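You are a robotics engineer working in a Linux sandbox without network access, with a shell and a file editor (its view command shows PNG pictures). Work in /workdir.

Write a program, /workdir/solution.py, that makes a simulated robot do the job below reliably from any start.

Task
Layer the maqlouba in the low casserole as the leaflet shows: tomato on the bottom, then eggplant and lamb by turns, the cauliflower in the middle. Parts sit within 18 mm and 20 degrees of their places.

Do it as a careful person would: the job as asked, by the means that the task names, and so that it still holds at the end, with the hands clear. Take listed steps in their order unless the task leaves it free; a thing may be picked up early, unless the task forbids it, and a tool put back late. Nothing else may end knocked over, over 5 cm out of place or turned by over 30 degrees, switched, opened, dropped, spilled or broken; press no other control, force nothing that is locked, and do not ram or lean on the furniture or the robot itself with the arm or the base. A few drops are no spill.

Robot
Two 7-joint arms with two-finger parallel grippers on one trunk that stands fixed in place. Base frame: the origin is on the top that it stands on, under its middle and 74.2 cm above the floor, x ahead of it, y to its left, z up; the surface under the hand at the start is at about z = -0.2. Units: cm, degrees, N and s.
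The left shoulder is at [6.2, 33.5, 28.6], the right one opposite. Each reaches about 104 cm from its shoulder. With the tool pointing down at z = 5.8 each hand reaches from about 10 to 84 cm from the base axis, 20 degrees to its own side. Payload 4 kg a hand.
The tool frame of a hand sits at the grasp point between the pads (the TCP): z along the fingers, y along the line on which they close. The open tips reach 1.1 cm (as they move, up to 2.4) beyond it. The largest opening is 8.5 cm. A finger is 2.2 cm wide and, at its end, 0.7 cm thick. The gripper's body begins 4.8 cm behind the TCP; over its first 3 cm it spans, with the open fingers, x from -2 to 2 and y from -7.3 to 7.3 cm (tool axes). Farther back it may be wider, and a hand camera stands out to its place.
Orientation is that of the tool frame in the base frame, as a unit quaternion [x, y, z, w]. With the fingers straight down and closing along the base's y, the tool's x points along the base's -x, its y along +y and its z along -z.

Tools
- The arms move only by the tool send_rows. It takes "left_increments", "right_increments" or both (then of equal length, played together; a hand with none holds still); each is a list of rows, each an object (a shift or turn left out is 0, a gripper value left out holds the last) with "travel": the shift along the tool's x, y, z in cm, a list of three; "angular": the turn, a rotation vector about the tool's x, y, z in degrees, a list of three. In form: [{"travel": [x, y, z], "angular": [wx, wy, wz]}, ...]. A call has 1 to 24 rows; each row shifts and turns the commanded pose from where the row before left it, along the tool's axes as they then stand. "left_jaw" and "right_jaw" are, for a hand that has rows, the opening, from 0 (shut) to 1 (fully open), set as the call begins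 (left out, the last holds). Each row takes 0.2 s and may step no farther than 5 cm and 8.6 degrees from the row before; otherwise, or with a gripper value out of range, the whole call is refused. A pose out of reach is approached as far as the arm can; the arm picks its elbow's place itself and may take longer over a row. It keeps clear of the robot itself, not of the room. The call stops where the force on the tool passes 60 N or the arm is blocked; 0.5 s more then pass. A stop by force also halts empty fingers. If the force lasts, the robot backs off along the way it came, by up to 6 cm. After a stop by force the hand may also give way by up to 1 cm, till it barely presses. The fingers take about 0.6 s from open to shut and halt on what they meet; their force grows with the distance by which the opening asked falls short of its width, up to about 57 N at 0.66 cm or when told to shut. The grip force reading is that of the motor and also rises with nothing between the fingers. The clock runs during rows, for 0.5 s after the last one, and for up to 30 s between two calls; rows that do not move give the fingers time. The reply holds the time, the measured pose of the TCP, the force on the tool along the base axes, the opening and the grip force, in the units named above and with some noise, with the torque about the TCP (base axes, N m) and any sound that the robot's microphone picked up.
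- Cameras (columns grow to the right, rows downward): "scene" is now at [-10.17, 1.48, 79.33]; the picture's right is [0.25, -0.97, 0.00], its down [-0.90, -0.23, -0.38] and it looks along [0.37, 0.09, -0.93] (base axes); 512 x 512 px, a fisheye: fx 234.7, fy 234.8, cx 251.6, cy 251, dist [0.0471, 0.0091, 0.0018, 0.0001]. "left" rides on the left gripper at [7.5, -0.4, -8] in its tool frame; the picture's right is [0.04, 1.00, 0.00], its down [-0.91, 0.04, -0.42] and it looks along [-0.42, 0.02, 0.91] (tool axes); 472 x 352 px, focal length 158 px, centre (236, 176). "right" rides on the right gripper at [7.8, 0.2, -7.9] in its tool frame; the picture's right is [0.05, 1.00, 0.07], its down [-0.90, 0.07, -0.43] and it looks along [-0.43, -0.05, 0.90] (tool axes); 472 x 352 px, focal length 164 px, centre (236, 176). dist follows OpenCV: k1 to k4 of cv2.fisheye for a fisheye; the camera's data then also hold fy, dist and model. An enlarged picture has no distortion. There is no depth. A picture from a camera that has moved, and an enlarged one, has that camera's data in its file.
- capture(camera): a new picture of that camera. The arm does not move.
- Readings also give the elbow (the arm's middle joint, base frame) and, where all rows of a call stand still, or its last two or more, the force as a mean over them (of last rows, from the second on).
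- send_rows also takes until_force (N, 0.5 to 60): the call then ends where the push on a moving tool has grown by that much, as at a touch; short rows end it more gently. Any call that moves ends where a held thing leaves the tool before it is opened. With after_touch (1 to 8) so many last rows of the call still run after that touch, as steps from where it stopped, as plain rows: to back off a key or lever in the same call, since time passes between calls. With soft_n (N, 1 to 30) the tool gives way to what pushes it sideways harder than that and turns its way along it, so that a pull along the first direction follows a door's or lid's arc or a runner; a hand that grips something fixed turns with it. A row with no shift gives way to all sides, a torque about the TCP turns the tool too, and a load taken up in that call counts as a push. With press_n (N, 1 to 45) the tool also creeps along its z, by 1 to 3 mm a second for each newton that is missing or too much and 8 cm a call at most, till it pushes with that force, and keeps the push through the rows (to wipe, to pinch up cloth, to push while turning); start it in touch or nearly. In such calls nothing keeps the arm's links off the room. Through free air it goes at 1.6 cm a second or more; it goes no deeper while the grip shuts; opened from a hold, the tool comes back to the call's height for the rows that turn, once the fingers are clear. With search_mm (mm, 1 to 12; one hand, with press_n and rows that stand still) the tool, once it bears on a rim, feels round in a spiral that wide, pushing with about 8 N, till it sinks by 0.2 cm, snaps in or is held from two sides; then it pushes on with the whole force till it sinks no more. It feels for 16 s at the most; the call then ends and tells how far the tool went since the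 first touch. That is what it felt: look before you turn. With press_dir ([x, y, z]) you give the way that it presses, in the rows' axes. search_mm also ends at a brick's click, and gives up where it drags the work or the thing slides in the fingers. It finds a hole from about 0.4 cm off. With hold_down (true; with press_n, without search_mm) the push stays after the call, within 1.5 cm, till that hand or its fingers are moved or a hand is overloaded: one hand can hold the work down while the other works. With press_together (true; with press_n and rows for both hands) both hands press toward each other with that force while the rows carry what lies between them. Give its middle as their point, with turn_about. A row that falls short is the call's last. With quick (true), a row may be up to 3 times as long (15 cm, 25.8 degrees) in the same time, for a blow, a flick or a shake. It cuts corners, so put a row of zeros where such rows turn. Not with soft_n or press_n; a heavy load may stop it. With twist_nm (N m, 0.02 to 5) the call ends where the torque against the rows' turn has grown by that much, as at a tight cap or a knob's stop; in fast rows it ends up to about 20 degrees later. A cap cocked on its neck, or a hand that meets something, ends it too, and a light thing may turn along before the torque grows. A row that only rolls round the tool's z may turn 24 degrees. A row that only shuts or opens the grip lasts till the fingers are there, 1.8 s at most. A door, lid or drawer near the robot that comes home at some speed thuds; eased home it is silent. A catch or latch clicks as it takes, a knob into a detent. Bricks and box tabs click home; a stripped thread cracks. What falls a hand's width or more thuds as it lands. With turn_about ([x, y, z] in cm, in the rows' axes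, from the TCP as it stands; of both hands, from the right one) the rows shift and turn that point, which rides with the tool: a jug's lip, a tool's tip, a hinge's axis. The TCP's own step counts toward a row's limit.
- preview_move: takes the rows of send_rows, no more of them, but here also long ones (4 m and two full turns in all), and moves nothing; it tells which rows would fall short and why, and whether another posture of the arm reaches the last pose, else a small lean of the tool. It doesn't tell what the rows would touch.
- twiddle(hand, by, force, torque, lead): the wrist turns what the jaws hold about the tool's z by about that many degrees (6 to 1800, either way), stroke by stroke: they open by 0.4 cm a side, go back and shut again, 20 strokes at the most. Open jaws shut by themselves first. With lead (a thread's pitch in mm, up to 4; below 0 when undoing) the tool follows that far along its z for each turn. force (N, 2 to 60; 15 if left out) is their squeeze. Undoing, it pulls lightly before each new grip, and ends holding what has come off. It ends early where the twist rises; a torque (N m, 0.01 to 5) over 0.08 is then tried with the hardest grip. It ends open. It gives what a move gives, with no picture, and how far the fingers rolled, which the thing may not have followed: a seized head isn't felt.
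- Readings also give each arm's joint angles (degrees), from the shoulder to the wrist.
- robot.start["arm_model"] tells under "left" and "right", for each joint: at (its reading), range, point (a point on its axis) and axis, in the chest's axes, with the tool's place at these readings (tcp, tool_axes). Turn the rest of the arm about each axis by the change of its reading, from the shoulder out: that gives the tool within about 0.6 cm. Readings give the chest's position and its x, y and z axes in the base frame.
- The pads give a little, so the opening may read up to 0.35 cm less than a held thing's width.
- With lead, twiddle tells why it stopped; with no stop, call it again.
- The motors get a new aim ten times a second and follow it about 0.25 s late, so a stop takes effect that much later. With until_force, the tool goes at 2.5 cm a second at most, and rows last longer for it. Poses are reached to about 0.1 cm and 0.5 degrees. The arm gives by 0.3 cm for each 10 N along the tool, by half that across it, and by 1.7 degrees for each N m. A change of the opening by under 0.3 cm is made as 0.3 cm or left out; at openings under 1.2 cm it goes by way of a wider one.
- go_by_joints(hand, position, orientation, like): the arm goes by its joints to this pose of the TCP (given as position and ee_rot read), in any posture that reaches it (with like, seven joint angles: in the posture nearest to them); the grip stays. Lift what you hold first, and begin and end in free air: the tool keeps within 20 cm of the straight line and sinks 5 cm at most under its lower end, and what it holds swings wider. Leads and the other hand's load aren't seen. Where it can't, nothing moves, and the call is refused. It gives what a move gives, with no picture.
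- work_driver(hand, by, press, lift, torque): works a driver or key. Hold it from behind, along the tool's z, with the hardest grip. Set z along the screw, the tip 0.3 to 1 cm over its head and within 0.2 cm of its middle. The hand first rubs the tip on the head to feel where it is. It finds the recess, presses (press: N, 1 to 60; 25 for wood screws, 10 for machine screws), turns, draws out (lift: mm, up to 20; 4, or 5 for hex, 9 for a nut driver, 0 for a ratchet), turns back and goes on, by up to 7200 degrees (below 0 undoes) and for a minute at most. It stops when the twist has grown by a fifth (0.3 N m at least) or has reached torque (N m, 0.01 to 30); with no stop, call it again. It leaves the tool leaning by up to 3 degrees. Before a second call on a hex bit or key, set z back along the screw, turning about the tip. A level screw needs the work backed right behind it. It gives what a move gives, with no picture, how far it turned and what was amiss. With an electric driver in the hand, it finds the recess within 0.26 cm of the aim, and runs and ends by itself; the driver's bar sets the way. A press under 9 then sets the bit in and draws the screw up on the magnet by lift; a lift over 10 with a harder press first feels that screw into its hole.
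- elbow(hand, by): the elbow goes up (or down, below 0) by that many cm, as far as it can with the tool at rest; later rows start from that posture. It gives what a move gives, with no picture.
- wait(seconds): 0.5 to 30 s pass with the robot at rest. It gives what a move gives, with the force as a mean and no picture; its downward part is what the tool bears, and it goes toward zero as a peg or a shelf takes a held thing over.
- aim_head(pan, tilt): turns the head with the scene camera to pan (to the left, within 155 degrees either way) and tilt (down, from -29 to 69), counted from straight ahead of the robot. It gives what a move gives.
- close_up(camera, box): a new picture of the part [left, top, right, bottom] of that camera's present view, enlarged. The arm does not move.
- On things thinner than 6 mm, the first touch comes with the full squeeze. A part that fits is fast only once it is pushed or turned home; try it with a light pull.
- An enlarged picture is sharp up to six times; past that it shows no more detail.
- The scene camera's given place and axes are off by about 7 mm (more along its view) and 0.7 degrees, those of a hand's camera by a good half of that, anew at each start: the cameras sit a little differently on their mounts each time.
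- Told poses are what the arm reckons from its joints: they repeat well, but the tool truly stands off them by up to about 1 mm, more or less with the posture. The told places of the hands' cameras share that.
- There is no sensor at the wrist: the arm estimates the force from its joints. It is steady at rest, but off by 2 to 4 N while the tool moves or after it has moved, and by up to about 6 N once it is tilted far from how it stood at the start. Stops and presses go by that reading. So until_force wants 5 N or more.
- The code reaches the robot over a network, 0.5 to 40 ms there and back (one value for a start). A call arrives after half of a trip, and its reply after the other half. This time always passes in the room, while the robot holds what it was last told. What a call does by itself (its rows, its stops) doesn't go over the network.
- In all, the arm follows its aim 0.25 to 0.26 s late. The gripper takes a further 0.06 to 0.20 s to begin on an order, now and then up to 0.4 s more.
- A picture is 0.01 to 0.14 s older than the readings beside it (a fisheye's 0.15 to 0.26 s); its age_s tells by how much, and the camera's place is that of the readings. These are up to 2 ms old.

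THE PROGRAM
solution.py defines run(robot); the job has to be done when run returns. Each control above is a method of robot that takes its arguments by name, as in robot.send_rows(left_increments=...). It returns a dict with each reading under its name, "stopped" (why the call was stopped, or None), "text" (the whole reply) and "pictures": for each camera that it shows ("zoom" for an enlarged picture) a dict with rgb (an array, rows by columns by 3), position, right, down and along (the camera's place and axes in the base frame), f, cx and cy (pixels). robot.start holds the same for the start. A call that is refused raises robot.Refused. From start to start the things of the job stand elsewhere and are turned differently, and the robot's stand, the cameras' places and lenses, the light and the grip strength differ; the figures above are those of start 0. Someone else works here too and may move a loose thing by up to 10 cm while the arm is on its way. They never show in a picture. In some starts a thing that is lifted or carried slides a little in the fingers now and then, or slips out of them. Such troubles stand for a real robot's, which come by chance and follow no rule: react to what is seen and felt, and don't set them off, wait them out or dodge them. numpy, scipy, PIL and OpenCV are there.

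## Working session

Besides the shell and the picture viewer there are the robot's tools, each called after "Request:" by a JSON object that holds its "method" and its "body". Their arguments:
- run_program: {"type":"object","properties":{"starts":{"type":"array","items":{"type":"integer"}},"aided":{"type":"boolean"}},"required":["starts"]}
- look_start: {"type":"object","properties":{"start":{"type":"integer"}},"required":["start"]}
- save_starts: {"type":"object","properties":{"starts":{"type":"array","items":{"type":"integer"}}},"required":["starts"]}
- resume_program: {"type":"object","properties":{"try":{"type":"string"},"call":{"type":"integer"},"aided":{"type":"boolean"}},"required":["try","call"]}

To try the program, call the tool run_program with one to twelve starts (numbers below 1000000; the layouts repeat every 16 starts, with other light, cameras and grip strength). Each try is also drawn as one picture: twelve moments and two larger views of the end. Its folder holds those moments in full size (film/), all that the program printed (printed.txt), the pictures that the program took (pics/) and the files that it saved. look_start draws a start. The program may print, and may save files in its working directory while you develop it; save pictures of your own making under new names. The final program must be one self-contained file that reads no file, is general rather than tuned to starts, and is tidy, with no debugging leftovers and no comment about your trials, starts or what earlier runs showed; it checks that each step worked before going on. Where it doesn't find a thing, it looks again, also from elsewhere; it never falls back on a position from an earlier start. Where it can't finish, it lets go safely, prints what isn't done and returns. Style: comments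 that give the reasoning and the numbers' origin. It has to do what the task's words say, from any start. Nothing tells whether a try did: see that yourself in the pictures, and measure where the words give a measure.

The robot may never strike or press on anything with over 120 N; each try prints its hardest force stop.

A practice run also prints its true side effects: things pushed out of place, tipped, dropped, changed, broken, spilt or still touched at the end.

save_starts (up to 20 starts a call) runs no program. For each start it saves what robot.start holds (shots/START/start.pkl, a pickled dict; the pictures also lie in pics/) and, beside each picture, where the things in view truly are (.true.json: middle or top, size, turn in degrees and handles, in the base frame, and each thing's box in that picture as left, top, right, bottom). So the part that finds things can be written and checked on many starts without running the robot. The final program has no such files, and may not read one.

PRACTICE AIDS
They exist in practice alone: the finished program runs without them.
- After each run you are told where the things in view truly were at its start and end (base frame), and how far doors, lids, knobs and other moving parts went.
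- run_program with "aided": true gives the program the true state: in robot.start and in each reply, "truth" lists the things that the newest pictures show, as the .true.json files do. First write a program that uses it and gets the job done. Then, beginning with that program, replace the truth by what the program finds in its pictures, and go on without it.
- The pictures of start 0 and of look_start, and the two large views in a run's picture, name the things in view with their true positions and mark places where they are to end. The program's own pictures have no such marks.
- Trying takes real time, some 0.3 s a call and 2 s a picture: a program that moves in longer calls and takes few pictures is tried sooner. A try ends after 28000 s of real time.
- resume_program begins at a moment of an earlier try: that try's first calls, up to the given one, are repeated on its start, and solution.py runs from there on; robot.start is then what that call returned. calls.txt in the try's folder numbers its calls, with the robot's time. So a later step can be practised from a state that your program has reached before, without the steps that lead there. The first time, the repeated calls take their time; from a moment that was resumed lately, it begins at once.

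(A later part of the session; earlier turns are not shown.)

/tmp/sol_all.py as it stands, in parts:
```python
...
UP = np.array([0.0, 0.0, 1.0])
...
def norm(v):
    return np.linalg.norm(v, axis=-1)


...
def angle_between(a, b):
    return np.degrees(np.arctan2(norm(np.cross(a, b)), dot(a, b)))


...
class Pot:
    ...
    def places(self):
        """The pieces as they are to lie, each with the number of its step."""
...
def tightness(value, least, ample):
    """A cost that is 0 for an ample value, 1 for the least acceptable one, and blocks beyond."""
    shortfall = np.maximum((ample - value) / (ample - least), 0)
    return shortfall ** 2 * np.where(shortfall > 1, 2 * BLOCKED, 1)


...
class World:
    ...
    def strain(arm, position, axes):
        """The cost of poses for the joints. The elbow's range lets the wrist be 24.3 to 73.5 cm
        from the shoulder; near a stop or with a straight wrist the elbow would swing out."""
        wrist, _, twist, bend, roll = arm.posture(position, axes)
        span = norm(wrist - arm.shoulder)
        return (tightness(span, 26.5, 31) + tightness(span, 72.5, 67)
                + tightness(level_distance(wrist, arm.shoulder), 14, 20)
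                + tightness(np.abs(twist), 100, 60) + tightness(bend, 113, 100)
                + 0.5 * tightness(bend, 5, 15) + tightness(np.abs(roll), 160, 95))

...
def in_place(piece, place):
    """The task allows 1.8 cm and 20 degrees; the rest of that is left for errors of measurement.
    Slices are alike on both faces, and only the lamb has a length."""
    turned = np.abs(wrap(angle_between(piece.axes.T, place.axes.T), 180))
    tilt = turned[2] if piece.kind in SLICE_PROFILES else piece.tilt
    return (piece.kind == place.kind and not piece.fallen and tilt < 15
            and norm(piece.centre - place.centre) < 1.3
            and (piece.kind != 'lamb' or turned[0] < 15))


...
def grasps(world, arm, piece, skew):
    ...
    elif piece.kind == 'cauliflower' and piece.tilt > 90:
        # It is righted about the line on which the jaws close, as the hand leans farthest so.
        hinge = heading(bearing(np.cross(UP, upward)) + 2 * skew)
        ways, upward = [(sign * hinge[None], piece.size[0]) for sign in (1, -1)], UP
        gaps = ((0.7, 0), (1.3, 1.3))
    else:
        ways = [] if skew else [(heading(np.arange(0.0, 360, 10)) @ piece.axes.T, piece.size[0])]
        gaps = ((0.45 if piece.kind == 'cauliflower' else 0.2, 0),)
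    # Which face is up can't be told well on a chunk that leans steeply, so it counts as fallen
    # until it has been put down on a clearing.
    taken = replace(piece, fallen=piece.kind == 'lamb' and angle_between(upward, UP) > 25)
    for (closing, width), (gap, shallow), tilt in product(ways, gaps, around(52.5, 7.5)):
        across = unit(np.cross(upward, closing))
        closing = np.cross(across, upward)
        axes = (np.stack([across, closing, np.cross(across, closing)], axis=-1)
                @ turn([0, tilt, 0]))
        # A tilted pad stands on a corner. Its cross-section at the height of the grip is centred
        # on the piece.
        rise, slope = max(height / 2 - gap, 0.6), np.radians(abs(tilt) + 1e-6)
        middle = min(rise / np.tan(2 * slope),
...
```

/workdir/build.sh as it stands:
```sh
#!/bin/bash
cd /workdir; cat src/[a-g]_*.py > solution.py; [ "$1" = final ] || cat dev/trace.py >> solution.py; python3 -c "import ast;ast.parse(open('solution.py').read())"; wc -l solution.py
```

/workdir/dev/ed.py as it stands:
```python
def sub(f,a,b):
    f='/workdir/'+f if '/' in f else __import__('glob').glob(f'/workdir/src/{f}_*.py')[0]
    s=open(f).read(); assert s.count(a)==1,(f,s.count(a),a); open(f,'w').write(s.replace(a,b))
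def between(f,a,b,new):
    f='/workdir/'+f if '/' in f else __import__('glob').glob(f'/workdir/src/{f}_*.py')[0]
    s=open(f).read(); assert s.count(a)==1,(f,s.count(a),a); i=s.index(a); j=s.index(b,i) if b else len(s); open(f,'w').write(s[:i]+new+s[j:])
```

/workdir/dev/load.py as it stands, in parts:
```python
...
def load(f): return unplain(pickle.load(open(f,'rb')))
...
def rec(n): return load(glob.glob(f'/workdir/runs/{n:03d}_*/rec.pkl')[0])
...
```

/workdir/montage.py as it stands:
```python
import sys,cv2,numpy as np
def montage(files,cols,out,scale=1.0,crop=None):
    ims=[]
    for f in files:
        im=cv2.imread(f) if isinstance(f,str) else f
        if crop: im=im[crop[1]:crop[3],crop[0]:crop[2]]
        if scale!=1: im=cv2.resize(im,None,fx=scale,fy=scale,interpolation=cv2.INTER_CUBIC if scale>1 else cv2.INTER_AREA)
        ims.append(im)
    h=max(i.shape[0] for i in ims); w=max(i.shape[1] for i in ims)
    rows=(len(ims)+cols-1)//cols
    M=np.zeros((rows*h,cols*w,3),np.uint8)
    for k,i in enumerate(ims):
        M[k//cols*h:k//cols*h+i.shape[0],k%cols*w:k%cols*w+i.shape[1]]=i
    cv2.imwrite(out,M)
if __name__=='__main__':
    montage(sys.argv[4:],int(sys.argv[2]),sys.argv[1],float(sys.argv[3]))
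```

View /workdir/v/d.png

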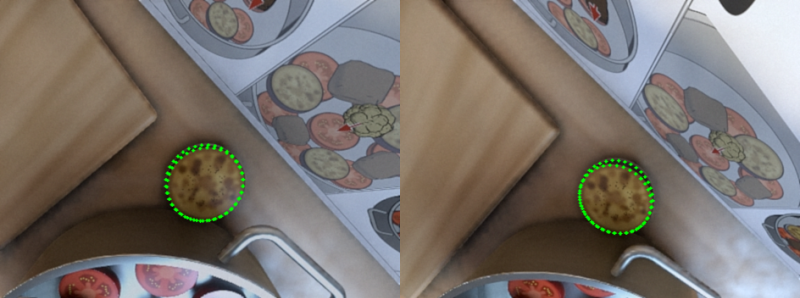

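```bash
cd /workdir; python - <<'E'
import sys; sys.path.insert(0,'dev')
from ed import *
sub('c',"+ tightness(np.abs(twist), 100, 60) +","+ 2 * tightness(np.abs(twist), 117, 60) +")
sub('f',"""    Slices are alike on both faces, and only the lamb has a length.\"\"\"""","""    Slices are alike on both faces, and only the lamb has a length. A floret on its round side
    stands 0.8 cm too high.\"\"\"""")
sub('f',"""            and norm(piece.centre - place.centre) < 1.3
""","""            and norm(piece.centre - place.centre) < 1.3 and piece.centre[2] < place.centre[2] + 0.55
""")
sub('f',"""    # Which face is up can't be told well on a chunk that leans steeply, so it counts as fallen
    # until it has been put down on a clearing.
    taken = replace(piece, fallen=piece.kind == 'lamb' and angle_between(upward, UP) > 25)
""","""    # Which face is up can't be told well on a chunk that leans steeply or a floret that is hemmed
    # in, so these count as fallen until they have been put down on a clearing.
    taken = replace(piece, fallen=(piece.kind == 'lamb' and angle_between(upward, UP) > 25
                                   or piece.kind == 'cauliflower' and piece in world.inside))
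""")
E
cat > /tmp/v.py <<'E'
import sys; sys.path.insert(0,'dev')
from load import *
from collections import defaultdict
S=defaultdict(list)
for f in sorted(glob.glob('runs/04[0-5]_*/rec.pkl')):
    for r in load(f):
        if r[0]!='review': continue
        e,v,m,res,pot=r[1]; pl=[p for _,p in pot.places()]
        for p in res[0]:
            q=min((q for q in pl if q.kind==p.kind),key=lambda q:norm(q.centre-p.centre))
            if norm(q.centre-p.centre)<1.3 and min(p.tilt,180-p.tilt)<15: S[p.kind].append((p.centre[2]-q.centre[2],f[5:17]))
for k,v in S.items():
    print(k,len(v),np.percentile([a[0] for a in v],(0,2,50,98,100)).round(2),sorted({(c,round(float(a),1)) for a,c in v if a>.4}))
E
python /tmp/v.py; ./build.sh
```

```text
tomato 3770 [-0.04  0.05  0.14  0.25  0.33] []
eggplant 906 [-0.06 -0.    0.12  0.24  0.28] []
lamb 410 [-0.23 -0.12  0.11  0.3   0.34] []
cauliflower 30 [-0.12 -0.08  0.08  0.63  0.68] [('043_start109', 0.6), ('043_start112', 0.6), ('045_start112', 0.7)]
2101 solution.py
```

```bash
cd /workdir; python - <<'E'
import sys; sys.path.insert(0,'dev')
from ed import *
sub('f',"""            and norm(piece.centre - place.centre) < 1.3 and piece.centre[2] < place.centre[2] + 0.55
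            and (piece.kind != 'lamb' or turned[0] < 15))
""","""            and norm(piece.centre - place.centre) < 1.3
            and (piece.kind != 'lamb' or turned[0] < 15)
            and (piece.kind != 'cauliflower' or piece.centre[2] < place.centre[2] + 0.5))
""")
E
./build.sh; cp -r src /tmp/src_046; cat dev/sum.py | head -30
```

```text
2102 solution.py
import sys,glob,re,numpy as np
def vec(s): return np.array([float(x) for x in s.split()])
for d in sorted(glob.glob(f'/workdir/runs/{int(sys.argv[1]):03d}_start'+(sys.argv[2] if len(sys.argv)>2 else '*'))):
    L=open(d+'/log.txt').read().split('\n'); print('==',d.split('/')[-1]); t=''; out=[]; last=''; ez=[]
    for l in L:
        l=l.replace(' ledge',''); m=re.search(r'err \[(.*?)\] T(\d+)',l); bad=False
        if m:
            e=vec(m[1]); bad=np.linalg.norm(e)>.5 or abs(int(re.findall(r' t(\d+) s',l)[-1])-int(m[2]))>9
        if 'inspect' in l:
            t=l.split()[0]
            if m: ez.append(e[2])
            if bad or 'None' in l: out.append(l)
        elif l.startswith('  review'):
            last=l
            if '!' in l or 'MISS' in l or bad: out.append(t+' review '+l.split()[1]+' '+' '.join(w for w in l.split() if '!' in w or 'MISS' in w)+(l.split('|')[1] if bad else ''))
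        elif l.startswith('  hand'):
            if bad or np.linalg.norm(vec(re.search(r'd\[(.*?)\]',l)[1]))>.6 or float(l.split('F')[-1])<.25: out.append(t+l)
        elif l.startswith('  jaws'):
            if float(re.search(r'F([\d.]+)',l)[1])>5: out.append(t+l)
        elif l.startswith(('  grasp','  release')):
            if 'None' in l or float(re.search(r' c([\d.]+)',l)[1])>3.5: out.append(t+l)
        elif l.startswith(('  near','stock','calibrate','  locate_pot False')) or (l.startswith('  touched') and not t): pass
        elif 'STOP' in l and 'held thing' in l:
            if 'in row 1 ' in l or 'in row' not in l: out.append(t+' SPIKE? '+l[l.index('['):])
        elif l.startswith('  touched') and float(l.split()[2])<.3: pass
        elif l.startswith('cpu'): out.append(l[l.index('}')+1:])
        elif l: out.append(t+' '+l.replace('Trying again: ','~').replace('; the commanded pose is now the measured one',''))
    for l in out[:int(sys.argv[3]) if len(sys.argv)>3 else 22]: print(re.sub(r' +',' ',l)[:170])
    print(len(out),'lines; ez',np.round([min(ez),max(ez)],2) if ez else '',last.split('|')[0])
```

Request:
{"method": "run_program", "body": {"starts": [124,125,126,127,128,129,130,131,132,133,134,135]}}

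```text
start 124: the program ran to its end; ended at 879 s after 540 calls; force stops 0; side effects: none; picture: runs/046_start124/film.png
truly, at the start (base frame, cm): low casserole middle [31.9, 0.2, 3.9], turned -81.0 degrees; tomato slice middle [56.8, -27.5, 0.4], turned 54.0 degrees; tomato slice middle [31.7, -47.3, 0.4], turned 164.0 degrees; tomato slice middle [23.2, -37.1, 1.6], turned -104.0 degrees; tomato slice middle [28.2, 17.1, 1.6], turned -148.0 degrees; tomato slice middle [43.0, -41.4, 1.6], turned -85.0 degrees; tomato slice middle [40.3, -25.1, 1.6], turned -72.0 degrees; tomato slice middle [21.6, -29.1, 1.3], turned 15.0 degrees; eggplant slice middle [55.2, 29.6, 0.5], turned -168.0 degrees; lamb chunk middle [24.6, 37.1, 1.3], turned 1.0 degrees; eggplant slice middle [35.0, 26.3, 1.8], turned 150.0 degrees; lamb chunk middle [13.1, 14.5, 1.3], turned -159.0 degrees; eggplant slice middle [33.7, -19.3, 1.8], turned 103.0 degrees; lamb chunk middle [26.3, 29.7, 2.6], turned 142.0 degrees; cauliflower floret middle [15.3, 32.8, 1.4], turned -118.0 degrees; leaflet middle [60.2, 2.8, 13.0], turned -83.0 degrees
truly, at the end (base frame, cm): low casserole middle [31.9, 0.2, 3.9], turned -81.0 degrees; tomato slice middle [38.2, -2.3, 0.9], turned -27.0 degrees; tomato slice middle [32.9, -6.6, 0.9], turned -142.0 degrees; tomato slice middle [25.4, 2.6, 0.9], turned 160.0 degrees; tomato slice middle [31.0, 7.1, 0.9], turned -152.0 degrees; tomato slice middle [26.6, -4.1, 0.9], turned -75.0 degrees; tomato slice middle [31.9, 0.2, 0.9], turned -49.0 degrees; tomato slice middle [37.7, 4.4, 0.9], turned -158.0 degrees; eggplant slice middle [29.7, -6.0, 2.2], turned 170.0 degrees; lamb chunk middle [35.6, -4.5, 3.1], turned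 37.0 degrees; eggplant slice middle [38.1, 0.9, 2.2], turned -142.0 degrees; lamb chunk middle [26.0, -0.8, 3.1], turned 100.0 degrees; eggplant slice middle [27.8, 5.2, 2.2], turned 126.0 degrees; lamb chunk middle [34.1, 5.5, 3.1], turned 159.0 degrees; cauliflower floret middle [32.4, 0.2, 3.1], turned -94.0 degrees; small serving board middle [32.3, 24.1, 0.4], turned -92.0 degrees

start 125: the program ran to its end; ended at 827 s after 531 calls; force stops 0; side effects: none; picture: runs/046_start125/film.png
truly, at the start (base frame, cm): low casserole middle [32.3, -15.1, 3.1], turned -79.0 degrees; tomato slice middle [23.1, -41.7, 1.0], turned -76.0 degrees; tomato slice middle [32.1, -42.2, 1.0], turned 34.0 degrees; tomato slice middle [10.1, -23.1, -0.3], turned 2.0 degrees; tomato slice middle [40.9, -39.9, 1.0], turned -85.0 degrees; tomato slice middle [33.2, -52.6, 1.0], turned 8.0 degrees; eggplant slice middle [16.3, 11.9, -0.1], turned 157.0 degrees; lamb chunk middle [35.9, 1.7, 1.9], turned 107.0 degrees; eggplant slice middle [27.3, 15.3, 1.1], turned -37.0 degrees; lamb chunk middle [26.6, 4.6, 1.9], turned -15.0 degrees; eggplant slice middle [38.7, 22.6, -0.1], turned -83.0 degrees; lamb chunk middle [11.3, -5.6, 0.7], turned 88.0 degrees; cauliflower floret middle [48.2, 14.0, 0.7], turned -127.0 degrees; leaflet middle [60.2, -15.4, 12.4], turned -92.0 degrees; white cutting board middle [32.6, -48.6, -0.2], turned -92.0 degrees; small serving board middle [32.6, 8.0, -0.2], turned -92.0 degrees
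truly, at the end (base frame, cm): low casserole middle [32.3, -15.2, 3.1], turned -79.0 degrees; tomato slice middle [33.7, -21.8, 0.2], turned 40.0 degrees; tomato slice middle [31.0, -8.7, 0.2], turned 120.0 degrees; tomato slice middle [25.8, -13.0, 0.2], turned -17.0 degrees; tomato slice middle [27.4, -19.5, 0.2], turned 32.0 degrees; tomato slice middle [38.7, -17.4, 0.2], turned 44.0 degrees; tomato slice middle [37.4, -10.8, 0.2], turned -74.0 degrees; tomato slice middle [32.4, -15.2, 0.2], turned 4.0 degrees; eggplant slice middle [28.4, -10.6, 1.5], turned 123.0 degrees; lamb chunk middle [26.9, -16.3, 2.3], turned 108.0 degrees; eggplant slice middle [30.5, -20.8, 1.5], turned -56.0 degrees; lamb chunk middle [34.3, -9.0, 2.3], turned -18.0 degrees; eggplant slice middle [38.4, -14.1, 1.5], turned -27.0 degrees; lamb chunk middle [36.0, -19.6, 2.3], turned -139.0 degrees; cauliflower floret middle [32.7, -15.2, 2.4], turned -115.0 degrees; white cutting board middle [32.6, -48.6, -0.2], turned -92.0 degrees

start 126: the program ran to its end; ended at 873 s after 522 calls; force stops 0; side effects: none; picture: runs/046_start126/film.png
truly, at the start (base frame, cm): low casserole middle [37.5, 8.4, 4.1], turned -93.0 degrees; tomato slice middle [39.6, 38.3, 1.6], turned 45.0 degrees; tomato slice middle [14.6, -12.8, 0.4], turned 79.0 degrees; tomato slice middle [16.4, -36.7, 0.4], turned -120.0 degrees; tomato slice middle [28.0, -14.6, 1.6], turned -81.0 degrees; tomato slice middle [32.2, -32.1, 1.6], turned 161.0 degrees; tomato slice middle [44.8, -14.0, 1.6], turned -72.0 degrees; tomato slice middle [48.8, -27.3, 1.6], turned 91.0 degrees; eggplant slice middle [49.7, 45.4, 0.6], turned 81.0 degrees; lamb chunk middle [19.7, 39.9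, 1.4], turned -118.0 degrees; eggplant slice middle [18.4, 32.0, 0.6], turned -15.0 degrees; lamb chunk middle [56.3, 38.9, 1.4], turned -85.0 degrees; eggplant slice middle [39.3, -24.7, 1.7], turned 104.0 degrees; lamb chunk middle [37.3, 44.8, 1.4], turned 179.0 degrees; cauliflower floret middle [27.1, 46.3, 1.5], turned -3.0 degrees; white cutting board middle [35.7, -21.1, 0.4], turned -97.0 degrees
truly, at the end (base frame, cm): low casserole middle [37.5, 8.4, 4.1], turned -93.0 degrees; tomato slice middle [37.9, 15.6, 0.9], turned 43.0 degrees; tomato slice middle [31.5, 12.3, 0.9], turned -13.0 degrees; tomato slice middle [44.0, 11.6, 0.9], turned 58.0 degrees; tomato slice middle [43.7, 4.4, 0.9], turned -84.0 degrees; tomato slice middle [31.1, 5.1, 0.9], turned 99.0 degrees; tomato slice middle [37.5, 8.4, 0.9], turned -75.0 degrees; tomato slice middle [37.2, 1.4, 0.9], turned 88.0 degrees; eggplant slice middle [34.5, 14.6, 2.4], turned 79.0 degrees; lamb chunk middle [31.3, 8.6, 3.2], turned -93.0 degrees; eggplant slice middle [33.7, 2.6, 2.4], turned -2.0 degrees; lamb chunk middle [41.1, 13.9, 3.2], turned -32.0 degrees; eggplant slice middle [44.1, 8.2, 2.4], turned 131.0 degrees; lamb chunk middle [40.3, 2.4, 3.2], turned -152.0 degrees; cauliflower floret middle [37.6, 8.1, 3.3], turned 43.0 degrees; small serving board middle [38.0, 33.3, 0.4], turned -93.0 degrees

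start 127: the program ran to its end; ended at 891 s after 546 calls; force stops 0; side effects: none; picture: runs/046_start127/film.png
truly, at the start (base frame, cm): low casserole middle [32.9, 0.8, 3.9], turned -80.0 degrees; tomato slice middle [25.5, -28.1, 1.6], turned -148.0 degrees; tomato slice middle [16.4, -33.8, 0.4], turned -95.0 degrees; tomato slice middle [29.0, 32.9, 1.6], turned -58.0 degrees; tomato slice middle [6.4, -14.4, 0.4], turned 129.0 degrees; tomato slice middle [36.4, -47.0, 0.4], turned -93.0 degrees; tomato slice middle [22.4, 29.9, 1.6], turned 57.0 degrees; tomato slice middle [45.2, -34.5, 1.6], turned 9.0 degrees; eggplant slice middle [35.9, -22.8, 1.7], turned -104.0 degrees; lamb chunk middle [30.7, 21.7, 2.6], turned 4.0 degrees; eggplant slice middle [39.1, 21.0, 1.7], turned 55.0 degrees; lamb chunk middle [46.9, 20.2, 2.6], turned -152.0 degrees; eggplant slice middle [45.6, -25.1, 1.7], turned -124.0 degrees; lamb chunk middle [15.9, 18.4, 1.3], turned 70.0 degrees; cauliflower floret middle [51.2, 33.1, 1.4], turned -71.0 degrees; leaflet middle [63.1, 1.6, 13.0], turned -88.0 degrees
truly, at the end (base frame, cm): low casserole middle [32.9, 0.8, 3.9], turned -80.0 degrees; tomato slice middle [27.7, -3.7, 0.9], turned -137.0 degrees; tomato slice middle [39.6, -1.5, 0.9], turned 64.0 degrees; tomato slice middle [31.8, 7.7, 0.9], turned -63.0 degrees; tomato slice middle [26.2, 3.3, 0.9], turned 93.0 degrees; tomato slice middle [33.0, 0.9, 0.9], turned -99.0 degrees; tomato slice middle [38.8, 5.1, 0.9], turned -52.0 degrees; tomato slice middle [34.1, -5.8, 0.9], turned 33.0 degrees; eggplant slice middle [30.7, -5.2, 2.3], turned -124.0 degrees; lamb chunk middle [35.2, 7.0, 3.1], turned -19.0 degrees; eggplant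 slice middle [28.8, 5.8, 2.3], turned 65.0 degrees; lamb chunk middle [36.7, -3.6, 3.1], turned -138.0 degrees; eggplant slice middle [39.2, 2.0, 2.3], turned -129.0 degrees; lamb chunk middle [27.3, -0.3, 3.1], turned 98.0 degrees; cauliflower floret middle [33.2, 0.5, 3.1], turned -106.0 degrees; white cutting board middle [35.7, -27.0, 0.4], turned -86.0 degrees

start 128: the program ran to its end; ended at 978 s after 620 calls; force stops 0; side effects: none; picture: runs/046_start128/film.png
truly, at the start (base frame, cm): low casserole middle [34.5, -5.5, 4.0], turned -87.0 degrees; tomato slice middle [59.4, -31.8, 0.4], turned -49.0 degrees; tomato slice middle [21.8, -42.0, 1.5], turned 49.0 degrees; tomato slice middle [40.8, -44.1, 1.5], turned -97.0 degrees; tomato slice middle [10.0, 2.0, 0.4], turned -76.0 degrees; tomato slice middle [28.9, -27.7, 1.5], turned 124.0 degrees; tomato slice middle [41.2, -32.0, 1.5], turned 76.0 degrees; tomato slice middle [20.5, -28.2, 1.5], turned -12.0 degrees; eggplant slice middle [16.3, 30.4, 0.5], turned 168.0 degrees; lamb chunk middle [18.8, 15.4, 2.6], turned -10.0 degrees; eggplant slice middle [34.3, 21.8, 1.8], turned -114.0 degrees; lamb chunk middle [24.5, 17.6, 2.6], turned -149.0 degrees; eggplant slice middle [43.8, 31.8, 1.7], turned -156.0 degrees; lamb chunk middle [29.2, 34.1, 1.4], turned -47.0 degrees; cauliflower floret middle [41.8, 14.8, 2.7], turned 30.0 degrees; leaflet middle [61.4, -4.2, 13.0], turned -87.0 degrees
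truly, at the end (base frame, cm): low casserole middle [34.5, -5.5, 4.0], turned -87.0 degrees; tomato slice middle [35.2, -13.2, 0.9], turned -20.0 degrees; tomato slice middle [34.1, 1.4, 0.9], turned -9.0 degrees; tomato slice middle [34.5, -5.6, 0.9], turned -95.0 degrees; tomato slice middle [28.2, -2.2, 0.9], turned -133.0 degrees; tomato slice middle [40.7, -8.7, 0.9], turned -158.0 degrees; tomato slice middle [28.8, -9.2, 0.9], turned 78.0 degrees; tomato slice middle [40.5, -1.7, 0.9], turned 141.0 degrees; eggplant slice middle [31.5, -11.3, 2.3], turned -99.0 degrees; lamb chunk middle [38.6, -10.9, 3.1], turned 33.0 degrees; eggplant slice middle [31.0, 0.1, 2.3], turned -112.0 degrees; lamb chunk middle [37.3, -0.1, 3.1], turned 152.0 degrees; eggplant slice middle [40.9, -5.3, 2.3], turned 138.0 degrees; lamb chunk middle [28.4, -5.7, 3.1], turned -89.0 degrees; cauliflower floret middle [34.5, -5.6, 3.2], turned -27.0 degrees; white cutting board middle [32.0, -38.5, 0.3], turned -91.0 degrees

start 129: the program ran to its end; ended at 875 s after 526 calls; force stops 0; side effects: none; picture: runs/046_start129/film.png
truly, at the start (base frame, cm): low casserole middle [39.2, -27.9, 3.5], turned -91.0 degrees; tomato slice middle [30.4, -45.2, 1.2], turned -149.0 degrees; tomato slice middle [28.7, -76.0, 0.0], turned 11.0 degrees; tomato slice middle [43.9, -62.9, 1.2], turned 41.0 degrees; tomato slice middle [32.0, -61.3, 1.2], turned -97.0 degrees; tomato slice middle [24.1, -5.6, 1.2], turned -102.0 degrees; tomato slice middle [51.8, -59.5, 1.2], turned 25.0 degrees; eggplant slice middle [50.2, -47.3, 1.4], turned 56.0 degrees; lamb chunk middle [17.5, -9.7, 1.0], turned -80.0 degrees; eggplant slice middle [52.0, 7.2, 0.2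], turned 44.0 degrees; lamb chunk middle [32.3, -3.8, 2.2], turned 52.0 degrees; eggplant slice middle [47.4, -11.0, 1.3], turned 172.0 degrees; lamb chunk middle [28.4, 4.6, 2.2], turned 162.0 degrees; cauliflower floret middle [42.2, 13.3, 1.0], turned 69.0 degrees; white cutting board middle [40.9, -55.5, 0.0], turned -82.0 degrees; small serving board middle [37.5, -2.7, 0.0], turned -104.0 degrees
truly, at the end (base frame, cm): low casserole middle [39.2, -27.9, 3.5], turned -91.0 degrees; tomato slice middle [33.2, -31.1, 0.5], turned -151.0 degrees; tomato slice middle [33.2, -24.2, 0.5], turned -158.0 degrees; tomato slice middle [45.3, -24.4, 0.5], turned -170.0 degrees; tomato slice middle [39.2, -28.0, 0.5], turned 39.0 degrees; tomato slice middle [45.1, -31.4, 0.5], turned -172.0 degrees; tomato slice middle [39.3, -21.1, 0.5], turned -74.0 degrees; tomato slice middle [39.1, -34.7, 0.5], turned 54.0 degrees; eggplant slice middle [35.8, -33.5, 1.9], turned 70.0 degrees; lamb chunk middle [33.6, -27.8, 2.7], turned -89.0 degrees; eggplant slice middle [36.1, -22.3, 1.9], turned 88.0 degrees; lamb chunk middle [42.2, -23.3, 2.7], turned -31.0 degrees; eggplant slice middle [45.4, -28.0, 1.9], turned 126.0 degrees; lamb chunk middle [41.9, -32.8, 2.7], turned -150.0 degrees; cauliflower floret middle [39.2, -27.8, 2.7], turned 144.0 degrees; white cutting board middle [40.9, -55.5, 0.0], turned -82.0 degrees

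start 130: the program ran to its end; ended at 844 s after 513 calls; force stops 0; side effects: none; picture: runs/046_start130/film.png
truly, at the start (base frame, cm): low casserole middle [34.9, -9.9, 3.8], turned -103.0 degrees; tomato slice middle [13.2, -20.8, 0.4], turned -75.0 degrees; tomato slice middle [27.6, -42.3, 1.7], turned 45.0 degrees; tomato slice middle [30.7, -33.9, 1.7], turned -177.0 degrees; tomato slice middle [33.9, -52.7, 1.7], turned -113.0 degrees; tomato slice middle [43.5, -31.3, 1.7], turned 173.0 degrees; tomato slice middle [46.6, -48.5, 1.7], turned 113.0 degrees; eggplant slice middle [18.3, 20.6, 1.3], turned -105.0 degrees; lamb chunk middle [22.9, 29.4, 1.3], turned 117.0 degrees; eggplant slice middle [34.6, 27.9, 1.2], turned 80.0 degrees; lamb chunk middle [38.8, 13.6, 2.5], turned -174.0 degrees; eggplant slice middle [55.0, 21.3, 0.5], turned 93.0 degrees; lamb chunk middle [43.3, 25.5, 2.5], turned 168.0 degrees; cauliflower floret middle [25.0, 10.5, 2.6], turned -70.0 degrees; leaflet middle [62.3, -11.5, 13.1], turned -91.0 degrees; small serving board middle [33.4, 16.0, 0.4], turned -89.0 degrees
truly, at the end (base frame, cm): low casserole middle [35.1, -9.9, 3.8], turned -103.0 degrees; tomato slice middle [41.9, -7.8, 0.9], turned -57.0 degrees; tomato slice middle [36.5, -3.4, 0.9], turned 162.0 degrees; tomato slice middle [30.2, -5.3, 0.9], turned -13.0 degrees; tomato slice middle [28.6, -11.9, 0.9], turned 125.0 degrees; tomato slice middle [39.9, -14.4, 0.9], turned -66.0 degrees; tomato slice middle [33.5, -16.2, 0.9], turned -154.0 degrees; tomato slice middle [35.2, -10.0, 0.9], turned 115.0 degrees; eggplant slice middle [30.6, -14.4, 2.2], turned -28.0 degrees; lamb chunk middle [29.7, -8.7, 3.0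], turned 75.0 degrees; eggplant slice middle [41.2, -11.2, 2.2], turned -22.0 degrees; lamb chunk middle [36.7, -15.3, 3.0], turned 17.0 degrees; eggplant slice middle [33.2, -3.7, 2.2], turned 111.0 degrees; lamb chunk middle [38.9, -5.9, 3.0], turned 134.0 degrees; cauliflower floret middle [35.2, -9.9, 3.0], turned 22.0 degrees; white cutting board middle [35.0, -42.7, 0.4], turned -93.0 degrees

start 131: the program ran to its end; ended at 794 s after 483 calls; force stops 0; side effects: none; picture: runs/046_start131/film.png
truly, at the start (base frame, cm): low casserole middle [36.1, -4.3, 3.3], turned -85.0 degrees; tomato slice middle [30.0, -31.3, 0.8], turned -176.0 degrees; tomato slice middle [15.6, -17.5, -0.3], turned -151.0 degrees; tomato slice middle [45.2, -41.1, 0.8], turned 158.0 degrees; tomato slice middle [37.7, -25.4, 0.8], turned -134.0 degrees; tomato slice middle [23.7, -53.9, -0.3], turned 178.0 degrees; tomato slice middle [47.6, -29.1, 0.8], turned 64.0 degrees; tomato slice middle [34.3, -39.4, 0.8], turned 31.0 degrees; eggplant slice middle [18.3, 19.8, 1.1], turned -176.0 degrees; lamb chunk middle [35.7, 18.0, 1.9], turned 61.0 degrees; eggplant slice middle [26.4, 33.0, -0.1], turned 82.0 degrees; lamb chunk middle [47.8, 30.7, 0.7], turned -166.0 degrees; eggplant slice middle [40.4, 30.1, 1.1], turned -129.0 degrees; lamb chunk middle [29.2, 22.9, 1.9], turned 10.0 degrees; cauliflower floret middle [29.5, 13.5, 2.0], turned 61.0 degrees; leaflet middle [64.1, -7.9, 12.4], turned -84.0 degrees
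truly, at the end (base frame, cm): low casserole middle [36.0, -4.3, 3.3], turned -85.0 degrees; tomato slice middle [41.7, -0.3, 0.2], turned -140.0 degrees; tomato slice middle [29.7, -1.5, 0.2], turned 94.0 degrees; tomato slice middle [36.6, -11.2, 0.2], turned 163.0 degrees; tomato slice middle [35.3, 2.8, 0.2], turned -129.0 degrees; tomato slice middle [42.1, -7.1, 0.2], turned -57.0 degrees; tomato slice middle [36.1, -4.4, 0.2], turned 69.0 degrees; tomato slice middle [30.4, -8.3, 0.2], turned 96.0 degrees; eggplant slice middle [33.1, -10.4, 1.6], turned -96.0 degrees; lamb chunk middle [39.3, -9.4, 2.4], turned 36.0 degrees; eggplant slice middle [32.1, 0.9, 1.6], turned 87.0 degrees; lamb chunk middle [38.5, 0.5, 2.4], turned 155.0 degrees; eggplant slice middle [42.4, -3.9, 1.6], turned -125.0 degrees; lamb chunk middle [30.0, -5.1, 2.4], turned -85.0 degrees; cauliflower floret middle [35.7, -4.5, 2.5], turned 34.0 degrees; white cutting board middle [37.8, -33.5, -0.3], turned -87.0 degrees

start 132: the program ran to its end; ended at 948 s after 582 calls; force stops 0; side effects: none; picture: runs/046_start132/film.png
truly, at the start (base frame, cm): low casserole middle [29.4, -16.6, 3.6], turned -95.0 degrees; tomato slice middle [29.9, 12.6, 1.2], turned -36.0 degrees; tomato slice middle [6.1, -43.8, 0.0], turned -111.0 degrees; tomato slice middle [21.5, -60.0, 0.0], turned 100.0 degrees; tomato slice middle [7.6, -53.4, 0.0], turned -89.0 degrees; tomato slice middle [30.6, -53.7, 1.1], turned -25.0 degrees; tomato slice middle [37.8, -36.0, 1.1], turned 154.0 degrees; tomato slice middle [41.3, -50.5, 0.7], turned -160.0 degrees; eggplant slice middle [11.6, 19.6, 0.1], turned -125.0 degrees; lamb chunk middle [9.8, 8.1, 0.9], turned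 133.0 degrees; eggplant slice middle [20.3, -33.9, 1.3], turned 24.0 degrees; lamb chunk middle [23.0, 6.5, 2.2], turned 37.0 degrees; eggplant slice middle [25.5, 24.2, 0.1], turned -164.0 degrees; lamb chunk middle [36.3, 2.8, 2.2], turned -26.0 degrees; cauliflower floret middle [40.2, 18.4, 2.2], turned -153.0 degrees; leaflet middle [56.8, -16.2, 12.6], turned -91.0 degrees
truly, at the end (base frame, cm): low casserole middle [29.4, -16.6, 3.6], turned -95.0 degrees; tomato slice middle [30.0, -9.4, 0.5], turned -56.0 degrees; tomato slice middle [35.7, -13.6, 0.5], turned -39.0 degrees; tomato slice middle [23.1, -19.6, 0.5], turned 67.0 degrees; tomato slice middle [23.6, -12.5, 0.5], turned -112.0 degrees; tomato slice middle [29.0, -23.5, 0.5], turned -45.0 degrees; tomato slice middle [35.2, -20.5, 0.5], turned 118.0 degrees; tomato slice middle [29.4, -16.5, 0.5], turned -169.0 degrees; eggplant slice middle [25.5, -22.1, 1.9], turned -85.0 degrees; lamb chunk middle [22.8, -16.0, 2.7], turned 83.0 degrees; eggplant slice middle [36.2, -17.2, 1.9], turned -162.0 degrees; lamb chunk middle [32.8, -11.7, 2.7], turned -35.0 degrees; eggplant slice middle [26.6, -10.5, 1.9], turned -169.0 degrees; lamb chunk middle [31.8, -21.8, 2.7], turned 25.0 degrees; cauliflower floret middle [29.4, -16.6, 2.8], turned -172.0 degrees; white cutting board middle [27.8, -43.8, -0.1], turned -99.0 degrees

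start 133: the program ran to its end; ended at 957 s after 572 calls; force stops 0; side effects: none; picture: runs/046_start133/film.png
truly, at the start (base frame, cm): low casserole middle [34.6, -5.0, 3.8], turned -94.0 degrees; tomato slice middle [26.2, 28.6, 1.4], turned -148.0 degrees; tomato slice middle [20.1, -34.7, 1.4], turned -147.0 degrees; tomato slice middle [11.3, -23.0, 0.2], turned 35.0 degrees; tomato slice middle [27.0, -37.6, 1.4], turned -76.0 degrees; tomato slice middle [45.8, -34.3, 1.0], turned 119.0 degrees; tomato slice middle [27.8, -46.6, 1.4], turned 21.0 degrees; eggplant slice middle [36.6, 26.6, 1.5], turned -72.0 degrees; lamb chunk middle [44.4, 17.9, 2.4], turned 58.0 degrees; eggplant slice middle [34.5, -26.4, 1.6], turned 92.0 degrees; lamb chunk middle [14.5, 6.8, 1.2], turned 15.0 degrees; eggplant slice middle [38.5, 34.3, 0.4], turned 118.0 degrees; lamb chunk middle [51.9, 32.1, 1.4], turned -29.0 degrees; cauliflower floret middle [37.8, 13.4, 2.4], turned -13.0 degrees; leaflet middle [61.3, -8.3, 12.9], turned -96.0 degrees; small serving board middle [36.1, 20.2, 0.2], turned -95.0 degrees
truly, at the end (base frame, cm): low casserole middle [34.6, -5.0, 3.8], turned -94.0 degrees; tomato slice middle [28.1, -1.0, 0.7], turned 175.0 degrees; tomato slice middle [34.6, 2.1, 0.7], turned 165.0 degrees; tomato slice middle [41.3, -2.4, 0.7], turned 167.0 degrees; tomato slice middle [34.2, -12.5, 0.7], turned 160.0 degrees; tomato slice middle [28.3, -8.0, 0.7], turned -71.0 degrees; tomato slice middle [40.5, -8.9, 0.7], turned 118.0 degrees; tomato slice middle [34.7, -5.0, 0.7], turned 17.0 degrees; eggplant slice middle [30.9, 1.1, 2.1], turned -61.0 degrees; lamb chunk middle [28.5, -5.0, 2.9], turned -92.0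 degrees; eggplant slice middle [30.8, -10.6, 2.1], turned 89.0 degrees; lamb chunk middle [37.1, -10.2, 2.9], turned 25.0 degrees; eggplant slice middle [41.4, -6.0, 2.1], turned -155.0 degrees; lamb chunk middle [37.9, -0.2, 2.9], turned -34.0 degrees; cauliflower floret middle [34.6, -5.1, 3.0], turned 0.0 degrees; white cutting board middle [29.8, -33.4, 0.2], turned -97.0 degrees

start 134: the program ran to its end; ended at 841 s after 528 calls; force stops 0; side effects: none; picture: runs/046_start134/film.png
truly, at the start (base frame, cm): low casserole middle [32.2, 2.9, 3.4], turned -72.0 degrees; tomato slice middle [30.7, -16.4, 1.1], turned 134.0 degrees; tomato slice middle [14.4, -24.9, -0.1], turned 114.0 degrees; tomato slice middle [31.3, -44.7, -0.1], turned 68.0 degrees; tomato slice middle [57.3, -31.9, -0.1], turned 84.0 degrees; tomato slice middle [36.2, -28.1, 1.1], turned 127.0 degrees; tomato slice middle [41.3, -20.0, 1.1], turned -123.0 degrees; tomato slice middle [44.6, -30.4, 1.1], turned -56.0 degrees; eggplant slice middle [21.5, 30.3, 1.3], turned 97.0 degrees; lamb chunk middle [14.4, 26.6, 0.8], turned 54.0 degrees; eggplant slice middle [26.0, 20.8, 1.3], turned -83.0 degrees; lamb chunk middle [39.1, 40.7, 0.8], turned -59.0 degrees; eggplant slice middle [33.6, 24.7, 1.3], turned 96.0 degrees; lamb chunk middle [43.6, 19.1, 2.1], turned -127.0 degrees; cauliflower floret middle [28.6, 39.6, 0.9], turned -87.0 degrees; white cutting board middle [36.7, -25.4, -0.1], turned -87.0 degrees
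truly, at the end (base frame, cm): low casserole middle [32.3, 3.0, 3.4], turned -72.0 degrees; tomato slice middle [30.2, 9.4, 0.4], turned 137.0 degrees; tomato slice middle [37.1, 8.0, 0.4], turned -139.0 degrees; tomato slice middle [34.5, -3.8, 0.4], turned 116.0 degrees; tomato slice middle [39.0, 1.5, 0.4], turned 42.0 degrees; tomato slice middle [25.7, 4.4, 0.4], turned 176.0 degrees; tomato slice middle [27.7, -2.4, 0.4], turned -120.0 degrees; tomato slice middle [32.3, 3.0, 0.4], turned -54.0 degrees; eggplant slice middle [31.0, -3.7, 1.7], turned 161.0 degrees; lamb chunk middle [36.9, -1.2, 2.6], turned 49.0 degrees; eggplant slice middle [27.2, 7.2, 1.7], turned -80.0 degrees; lamb chunk middle [26.9, 1.2, 2.6], turned -73.0 degrees; eggplant slice middle [38.3, 4.9, 1.7], turned 69.0 degrees; lamb chunk middle [33.4, 8.7, 2.6], turned 167.0 degrees; cauliflower floret middle [32.4, 2.9, 2.6], turned 21.0 degrees; small serving board middle [33.8, 26.7, -0.1], turned -89.0 degrees

start 135: the program ran to its end; ended at 985 s after 585 calls; force stops 0; side effects: none; picture: runs/046_start135/film.png
truly, at the start (base frame, cm): low casserole middle [30.4, -10.1, 3.5], turned -75.0 degrees; tomato slice middle [18.7, -32.1, 0.6], turned -91.0 degrees; tomato slice middle [15.7, 19.4, 1.1], turned -133.0 degrees; tomato slice middle [4.4, -48.7, -0.2], turned -44.0 degrees; tomato slice middle [26.3, -41.1, 1.0], turned 100.0 degrees; tomato slice middle [28.5, -60.8, -0.2], turned -93.0 degrees; tomato slice middle [54.1, -41.8, -0.2], turned -116.0 degrees; tomato slice middle [42.4, -50.4, 1.0], turned -23.0 degrees; eggplant slice middle [7.0, 21.5, -0.1], turned -42.0 degrees; lamb chunk middle [41.6, 22.6, 0.8], turned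 101.0 degrees; eggplant slice middle [43.7, -39.0, 1.2], turned 180.0 degrees; lamb chunk middle [15.3, 9.3, 2.1], turned -49.0 degrees; eggplant slice middle [38.9, 10.6, 1.2], turned -19.0 degrees; lamb chunk middle [28.3, 23.5, 2.1], turned -41.0 degrees; cauliflower floret middle [8.8, 6.6, 0.8], turned 52.0 degrees; leaflet middle [58.2, -8.6, 12.4], turned -83.0 degrees
truly, at the end (base frame, cm): low casserole middle [30.4, -10.1, 3.5], turned -75.0 degrees; tomato slice middle [35.5, -4.5, 0.3], turned 174.0 degrees; tomato slice middle [28.5, -3.3, 0.3], turned 167.0 degrees; tomato slice middle [37.5, -12.1, 0.3], turned -120.0 degrees; tomato slice middle [23.6, -8.2, 0.3], turned 99.0 degrees; tomato slice middle [25.3, -15.3, 0.3], turned -93.0 degrees; tomato slice middle [32.2, -17.0, 0.3], turned -114.0 degrees; tomato slice middle [30.4, -10.1, 0.3], turned -23.0 degrees; eggplant slice middle [28.6, -16.9, 1.7], turned 34.0 degrees; lamb chunk middle [32.1, -4.0, 2.6], turned 164.0 degrees; eggplant slice middle [36.8, -8.5, 1.7], turned 180.0 degrees; lamb chunk middle [24.4, -11.8, 2.6], turned -76.0 degrees; eggplant slice middle [25.9, -5.5, 1.7], turned 26.0 degrees; lamb chunk middle [34.4, -14.9, 2.6], turned 42.0 degrees; cauliflower floret middle [30.6, -10.4, 2.6], turned 37.0 degrees; white cutting board middle [33.4, -39.1, -0.2], turned -87.0 degrees
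```

```bash
cd /workdir; cat runs/046_start124/printed.txt | head -5; tail -n 3 runs/046_start124/calls.txt | cut -c1-200; python dev/sum.py 46 '*' 14
```

```text
538 872.4 s close_up
539 877.9 s send_rows
540 879.2 s elbow
== 046_start124
 unwound right [ 66.3 -1. 67.2 120.3 1. 60.1 0.6] None [28.04 -0.11 24.03 0.11 0. 0.22]
178s hand d[-0.12 -0.22 0.04] r[ 0. 3. -0.] toma [ 42.73 -41.29 11.93] t3 s0.82 w-0.24 F0.0
224s in pick right 16
224s ~the tomato isn't where it was.
341s inspect right toma [ 56.7 -27.54 0.36] 4 -> None
456s grasp c5.13 w5.4 o7.2 lean24 dir-90 held[0.81 0. 1.76] j[ 4. 31. -6.]
456s hand d[-1.05 0.17 0.5 ] r[ 0. -6. -0.] toma [ 20.3 -29.13 11.65] t15 s0.62 w-0.39 F1.4
827s release c3.70 [32.16 0.24 4.94] lean18 j[-22. 45. 46.]
8 lines; ez    review 2 t0.3/60 t0.2/28 t0.2/23 t0.3/24 t0.2/21 t0.5/33 e0.3/70 e0.2/69 e0.2/67 l0.3/59 l0.2/51 l0.3/56 t0.2/31 c0.7/62  
== 046_start125
124s in pick right 4
124s ~the tomato isn't where it was.
135s SPIKE? [(4.99, 0.9)]
228s SPIKE? [(5.12, 0.1)]
275s grasp c4.65 w5.2 o7.0 lean12 dir-81 held[ 0.74 -0. 1.87] j[-52. 15. 12.]
275s SPIKE? [(5.12, 0.0)]
275s hand d[ 0. -0.03 0.02] r[ 0. -0. -0.] toma [ 26.11 -13.05 11.09] t0 s0.55 w-0.28 F0.2
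335s inspect right toma [ 40.92 -39.92 1.09] 4 -> None
725s grasp c3.56 w4.6 o6.4 lean37 dir88 held[-0.43 0. 1.66] j[ -38. 55. -154.]
9 lines; ez    review 2 t0.3/57 t0.2/29 t0.2/29 t0.4/25 t0.2/21 t0.1/30 e0.2/70 e0.2/65 e0.4/65 l0.8/58 l0.3/44 l0.3/45 c0.4/64 t0.1/22  
== 046_start126
272s hand d[-0.14 0.11 0.03] r[-0. 2. 0.] toma [ 27.89 -14.58 12.54] t2 s0.76 w-0.38 F0.2
420s hand d[-0.36 -0.1 -0.02] r[-0. -0. -0.] toma [44.17 11.55 12.62] t0 s0.64 w-0.30 F0.1
2 lines; ez    review 2 t0.1/56 t0.2/32 t0.1/27 t0.2/24 t0.2/25 e0.2/77 e0.2/74 e0.2/67 l0.5/46 l0.3/54 l0.1/45 c0.3/61 t0.2/27 t0.1/46  
== 046_start127
 unwound left [ 70.2 -1.5 70.7 120.6 1.7 59.9 -0.4] None [27.92 -0.17 23.97 0.11 -0.11 0.17]
136s in pick right 4
136s ~the tomato isn't where it was.
151s SPIKE? [(5.29, 0.0)]
213s inspect right toma [ 45.24 -34.58 1.67] 4 -> None
356s SPIKE? [(5.37, 0.0)]
6 lines; ez    review 2 t0.1/62 t0.2/24 t0.3/27 t0.7/24 t0.2/27 e0.2/51 e0.1/68 e0.1/60 l0.2/52 l0.5/57 t0.1/29 l0.3/60 c0.5/64 t0.2/23  
== 046_start128
257s in pick right 22
257s ~the fingers don't feel the tomato.
364s inspect right toma [ 59.4 -31.88 0.5 ] 4 -> None
462s hand d[-0.6 -0.07 0.18] r[ 0. 1. -0.] toma [40.95 -1.9 12.02] t1 s0.65 w-0.31 F0.7
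519s hand d[ 1.8 -0.02 -0.13] r[ 0. 12. 0.] eggp [43.55 33.51 12.02] t12 s0.62 w-0.19 F1.4
817s hand d[-0.19 0.01 0.07] r[-0. -1. -0.] lamb [29.07 34.23 12.2 ] t1 s0.16 w-0.18 F0.0
817s in lay_down left 81
817s ~the lamb isn't in the fingers.
8 lines; ez    review 2 t0.3/60 t0.2/31 t0.3/29 t0.1/25 e0.2/68 e0.1/72 e0.1/62 l0.2/52 l0.8/48 t0.1/25 t0.1/31 l0.3/46 c0.2/56 t0.2/51  
== 046_start129
179s SPIKE? [(5.25, 0.0)]
179s SPIKE? [(5.19, 1.0)]
226s SPIKE? [(5.19, 0.1)]
226s SPIKE? [(5.16, 1.0)]
404s ~no more tomato was in sight.
404s review 2 MISSING
404s review 3 MISSING
476s SPIKE? [(5.37, 0.1)]
8 lines; ez    review 2 t0.3/57 t0.2/29 t0.3/33 t0.3/27 e0.2/65 e0.2/75 e0.1/74 l0.4/38 l0.5/41 l0.4/48 t0.2/21 t0.2/24 c0.2/68 t0.2/47  
== 046_start130
126s SPIKE? [(5.17, 0.1)]
260s SPIKE? [(5.13, 0.1)]
260s SPIKE? [(5.09, 0.7)]
260s in pick right 22
260s ~stopped in row 1 (right hand): the held thing left the tool.
305s SPIKE? [(5.13, 1.3)]
305s in pick right 29
305s ~stopped in row 1 (right hand): the held thing left the tool.
346s in pick right 36
346s ~the tomato isn't where it was.
366s grasp c4.70 w5.3 o6.2 lean37 dir-110 held[0.74 0. 1.87] j[-20. 34. -2.]
427s inspect right toma [ 13.19 -20.73 0.56] 4 -> None
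442s SPIKE? [(5.17, 0.1)]
13 lines; ez    review 2 t0.3/57 t0.2/31 t0.2/22 t0.1/28 t0.6/27 e0.3/68 e0.3/64 e0.3/60 l0.2/48 l0.3/43 l0.4/49 c0.2/60 t0.4/28 t0.3/24  
== 046_start131
205s SPIKE? [(5.3, 0.6)]
354s in pick right 34
354s ~the tomato isn't where it was.
367s SPIKE? [(5.3, 1.1)]
426s inspect right toma [ 29.84 -31.29 1.04] 4 -> None
607s hand d[-0.45 0.12 0.45] r[-0. -0. 0.] lamb [37.89 0.87 11.37] t0 s0.39 w-0.10 F2.2
6 lines; ez    review 2 t0.2/57 t0.5/30 t0.2/28 t0.2/35 t0.3/23 e0.2/69 e0.3/70 e0.3/62 l0.5/59 l0.3/50 t0.2/21 l0.2/44 c0.4/68 t0.3/28  
== 046_start132
122s SPIKE? [(5.43, 0.0)]
267s SPIKE? [(5.4, 0.1)]
326s SPIKE? [(5.43, 0.1)]
383s SPIKE? [(5.32, 0.1)]
383s SPIKE? [(5.15, 0.1)]
383s SPIKE? [(5.15, 0.0)]
445s grasp c4.43 w5.6 o6.5 lean37 dir-130 held[0.72 0. 1.78] j[-20. 33. -3.]
445s unwound right [-21.9 0.6 18.9 119.3 -0.4 60.2 0.9] None [ 28.06 -40.21 24.04 0.22 0.08 0.08]
445s SPIKE? [(5.4, 0.1)]
445s release c4.34 [ 35.67 -13.55 3.08] lean19 j[ 1. 50. -2.]
613s in pick right 58
613s ~the eggplant isn't where it was.
635s inspect right eggp [ 20.31 -33.9 1.37] 4 -> None
13 lines; ez    review 2 t0.3/58 t0.3/35 t0.2/33 t0.2/28 t0.2/26 e0.2/71 e0.2/66 e0.2/75 l0.3/60 l0.4/48 l0.6/47 t0.3/26 c0.1/67 t0.2/28  
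== 046_start133
141s in pick right 4
141s ~the tomato isn't where it was.
156s SPIKE? [(5.37, 0.3)]
156s SPIKE? [(5.13, 1.1)]
222s inspect right toma [ 45.87 -34.22 1.15] 4 -> None
228s hand d[ 0.43 -0.09 -0.07] r[ 0. 0. -0.] toma [28.79 -7.94 11.7 ] t0 s0.12 w-0.21 F0.0
228s in lay_down right 16
228s ~the tomato isn't in the fingers.
228s review 2 t0.2/75!
228s review 3 t0.2/73!
780s grasp c3.75 w4.9 o6.7 lean0 dir-28 held[-0. -0. 0.88] j[-0. 34. 63.]
780s release c7.26 [37.64 -0.53 3.75] lean60 j[ 42. 86. 152.]
780s release c6.32 [37.93 -0.16 3.63] lean58 j[ 42. 85. 152.]
13 lines; ez    review 2 t0.2/44 t0.2/25 t0.7/24 t0.6/29 t0.5/28 t0.7/32 e0.3/67 e0.8/73 e0.8/65 l0.4/31 l0.5/59 l0.6/43 c0.3/66 t0.1/40  
== 046_start134
218s hand d[ 0.1 0.07 -0.01] r[ 0. 1. -0.] toma [39.12 1.38 11.66] t1 s0.73 w-0.19 F0.2
358s hand d[ 0.06 -0.02 -0.07] r[-0. 1. 0.] toma [34.43 -3.57 11.54] t1 s0.61 w-0.19 F0.2
557s POT?
719s grasp c5.02 w4.8 o6.6 lean30 dir-126 held[0.23 0. 1.65] j[-1. 29. -0.]
4 lines; ez    review 2 t0.2/58 t0.2/22 t0.1/38 t0.1/23 t0.3/29 t0.3/42 e0.2/66 e0.2/73 e0.3/64 l0.2/54 l0.3/50 l0.2/42 t0.2/23 c0.1/64  
== 046_start135
164s in pick right 10
164s ~the fingers don't feel the tomato.
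216s hand d[ 0.06 0.07 -0.05] r[-0. 1. 0.] toma [ 25.42 -15.14 11.73] t1 s0.54 w-0.21 F0.0
283s inspect right toma [ 54.07 -41.79 -0.1 ] 4 -> None
344s SPIKE? [(5.52, 0.2)]
344s in pick right 26
344s ~stopped in row 1 (right hand): the held thing left the tool.
396s unwound right [-18.4 0.5 22.6 119.5 -0.6 60.1 1.2] None [ 28.01 -40.32 23.98 0.25 -0.03 0.18]
465s hand d[ 0.22 -0.19 0.19] r[-0. 1. 0.] toma [ 37.07 -12.19 11.27] t1 s0.59 w-0.25 F0.1
532s grasp c4.85 w5.6 o7.4 lean27 dir-90 held[ 0.8 -0. 1.7] j[ 3. 29. 2.]
688s grasp c3.70 w6.1 o7.0 lean38 dir-120 held[0.61 0. 1.54] j[-23. 34. -4.]
688s POT?
810s hand d[-0.39 -0.03 0.49] r[0. 0. 0.] lamb [31.83 -4.71 11.79] t10 s0.45 w-0.10 F1.7
13 lines; ez    review 2 t0.3/56 t0.2/24 t0.2/30 t0.8/29 e0.2/75 e0.2/76 e0.2/67 l0.2/46 t0.3/24 l0.3/48 l0.4/53 t0.2/23 t0.2/25 c0.2/63  
```

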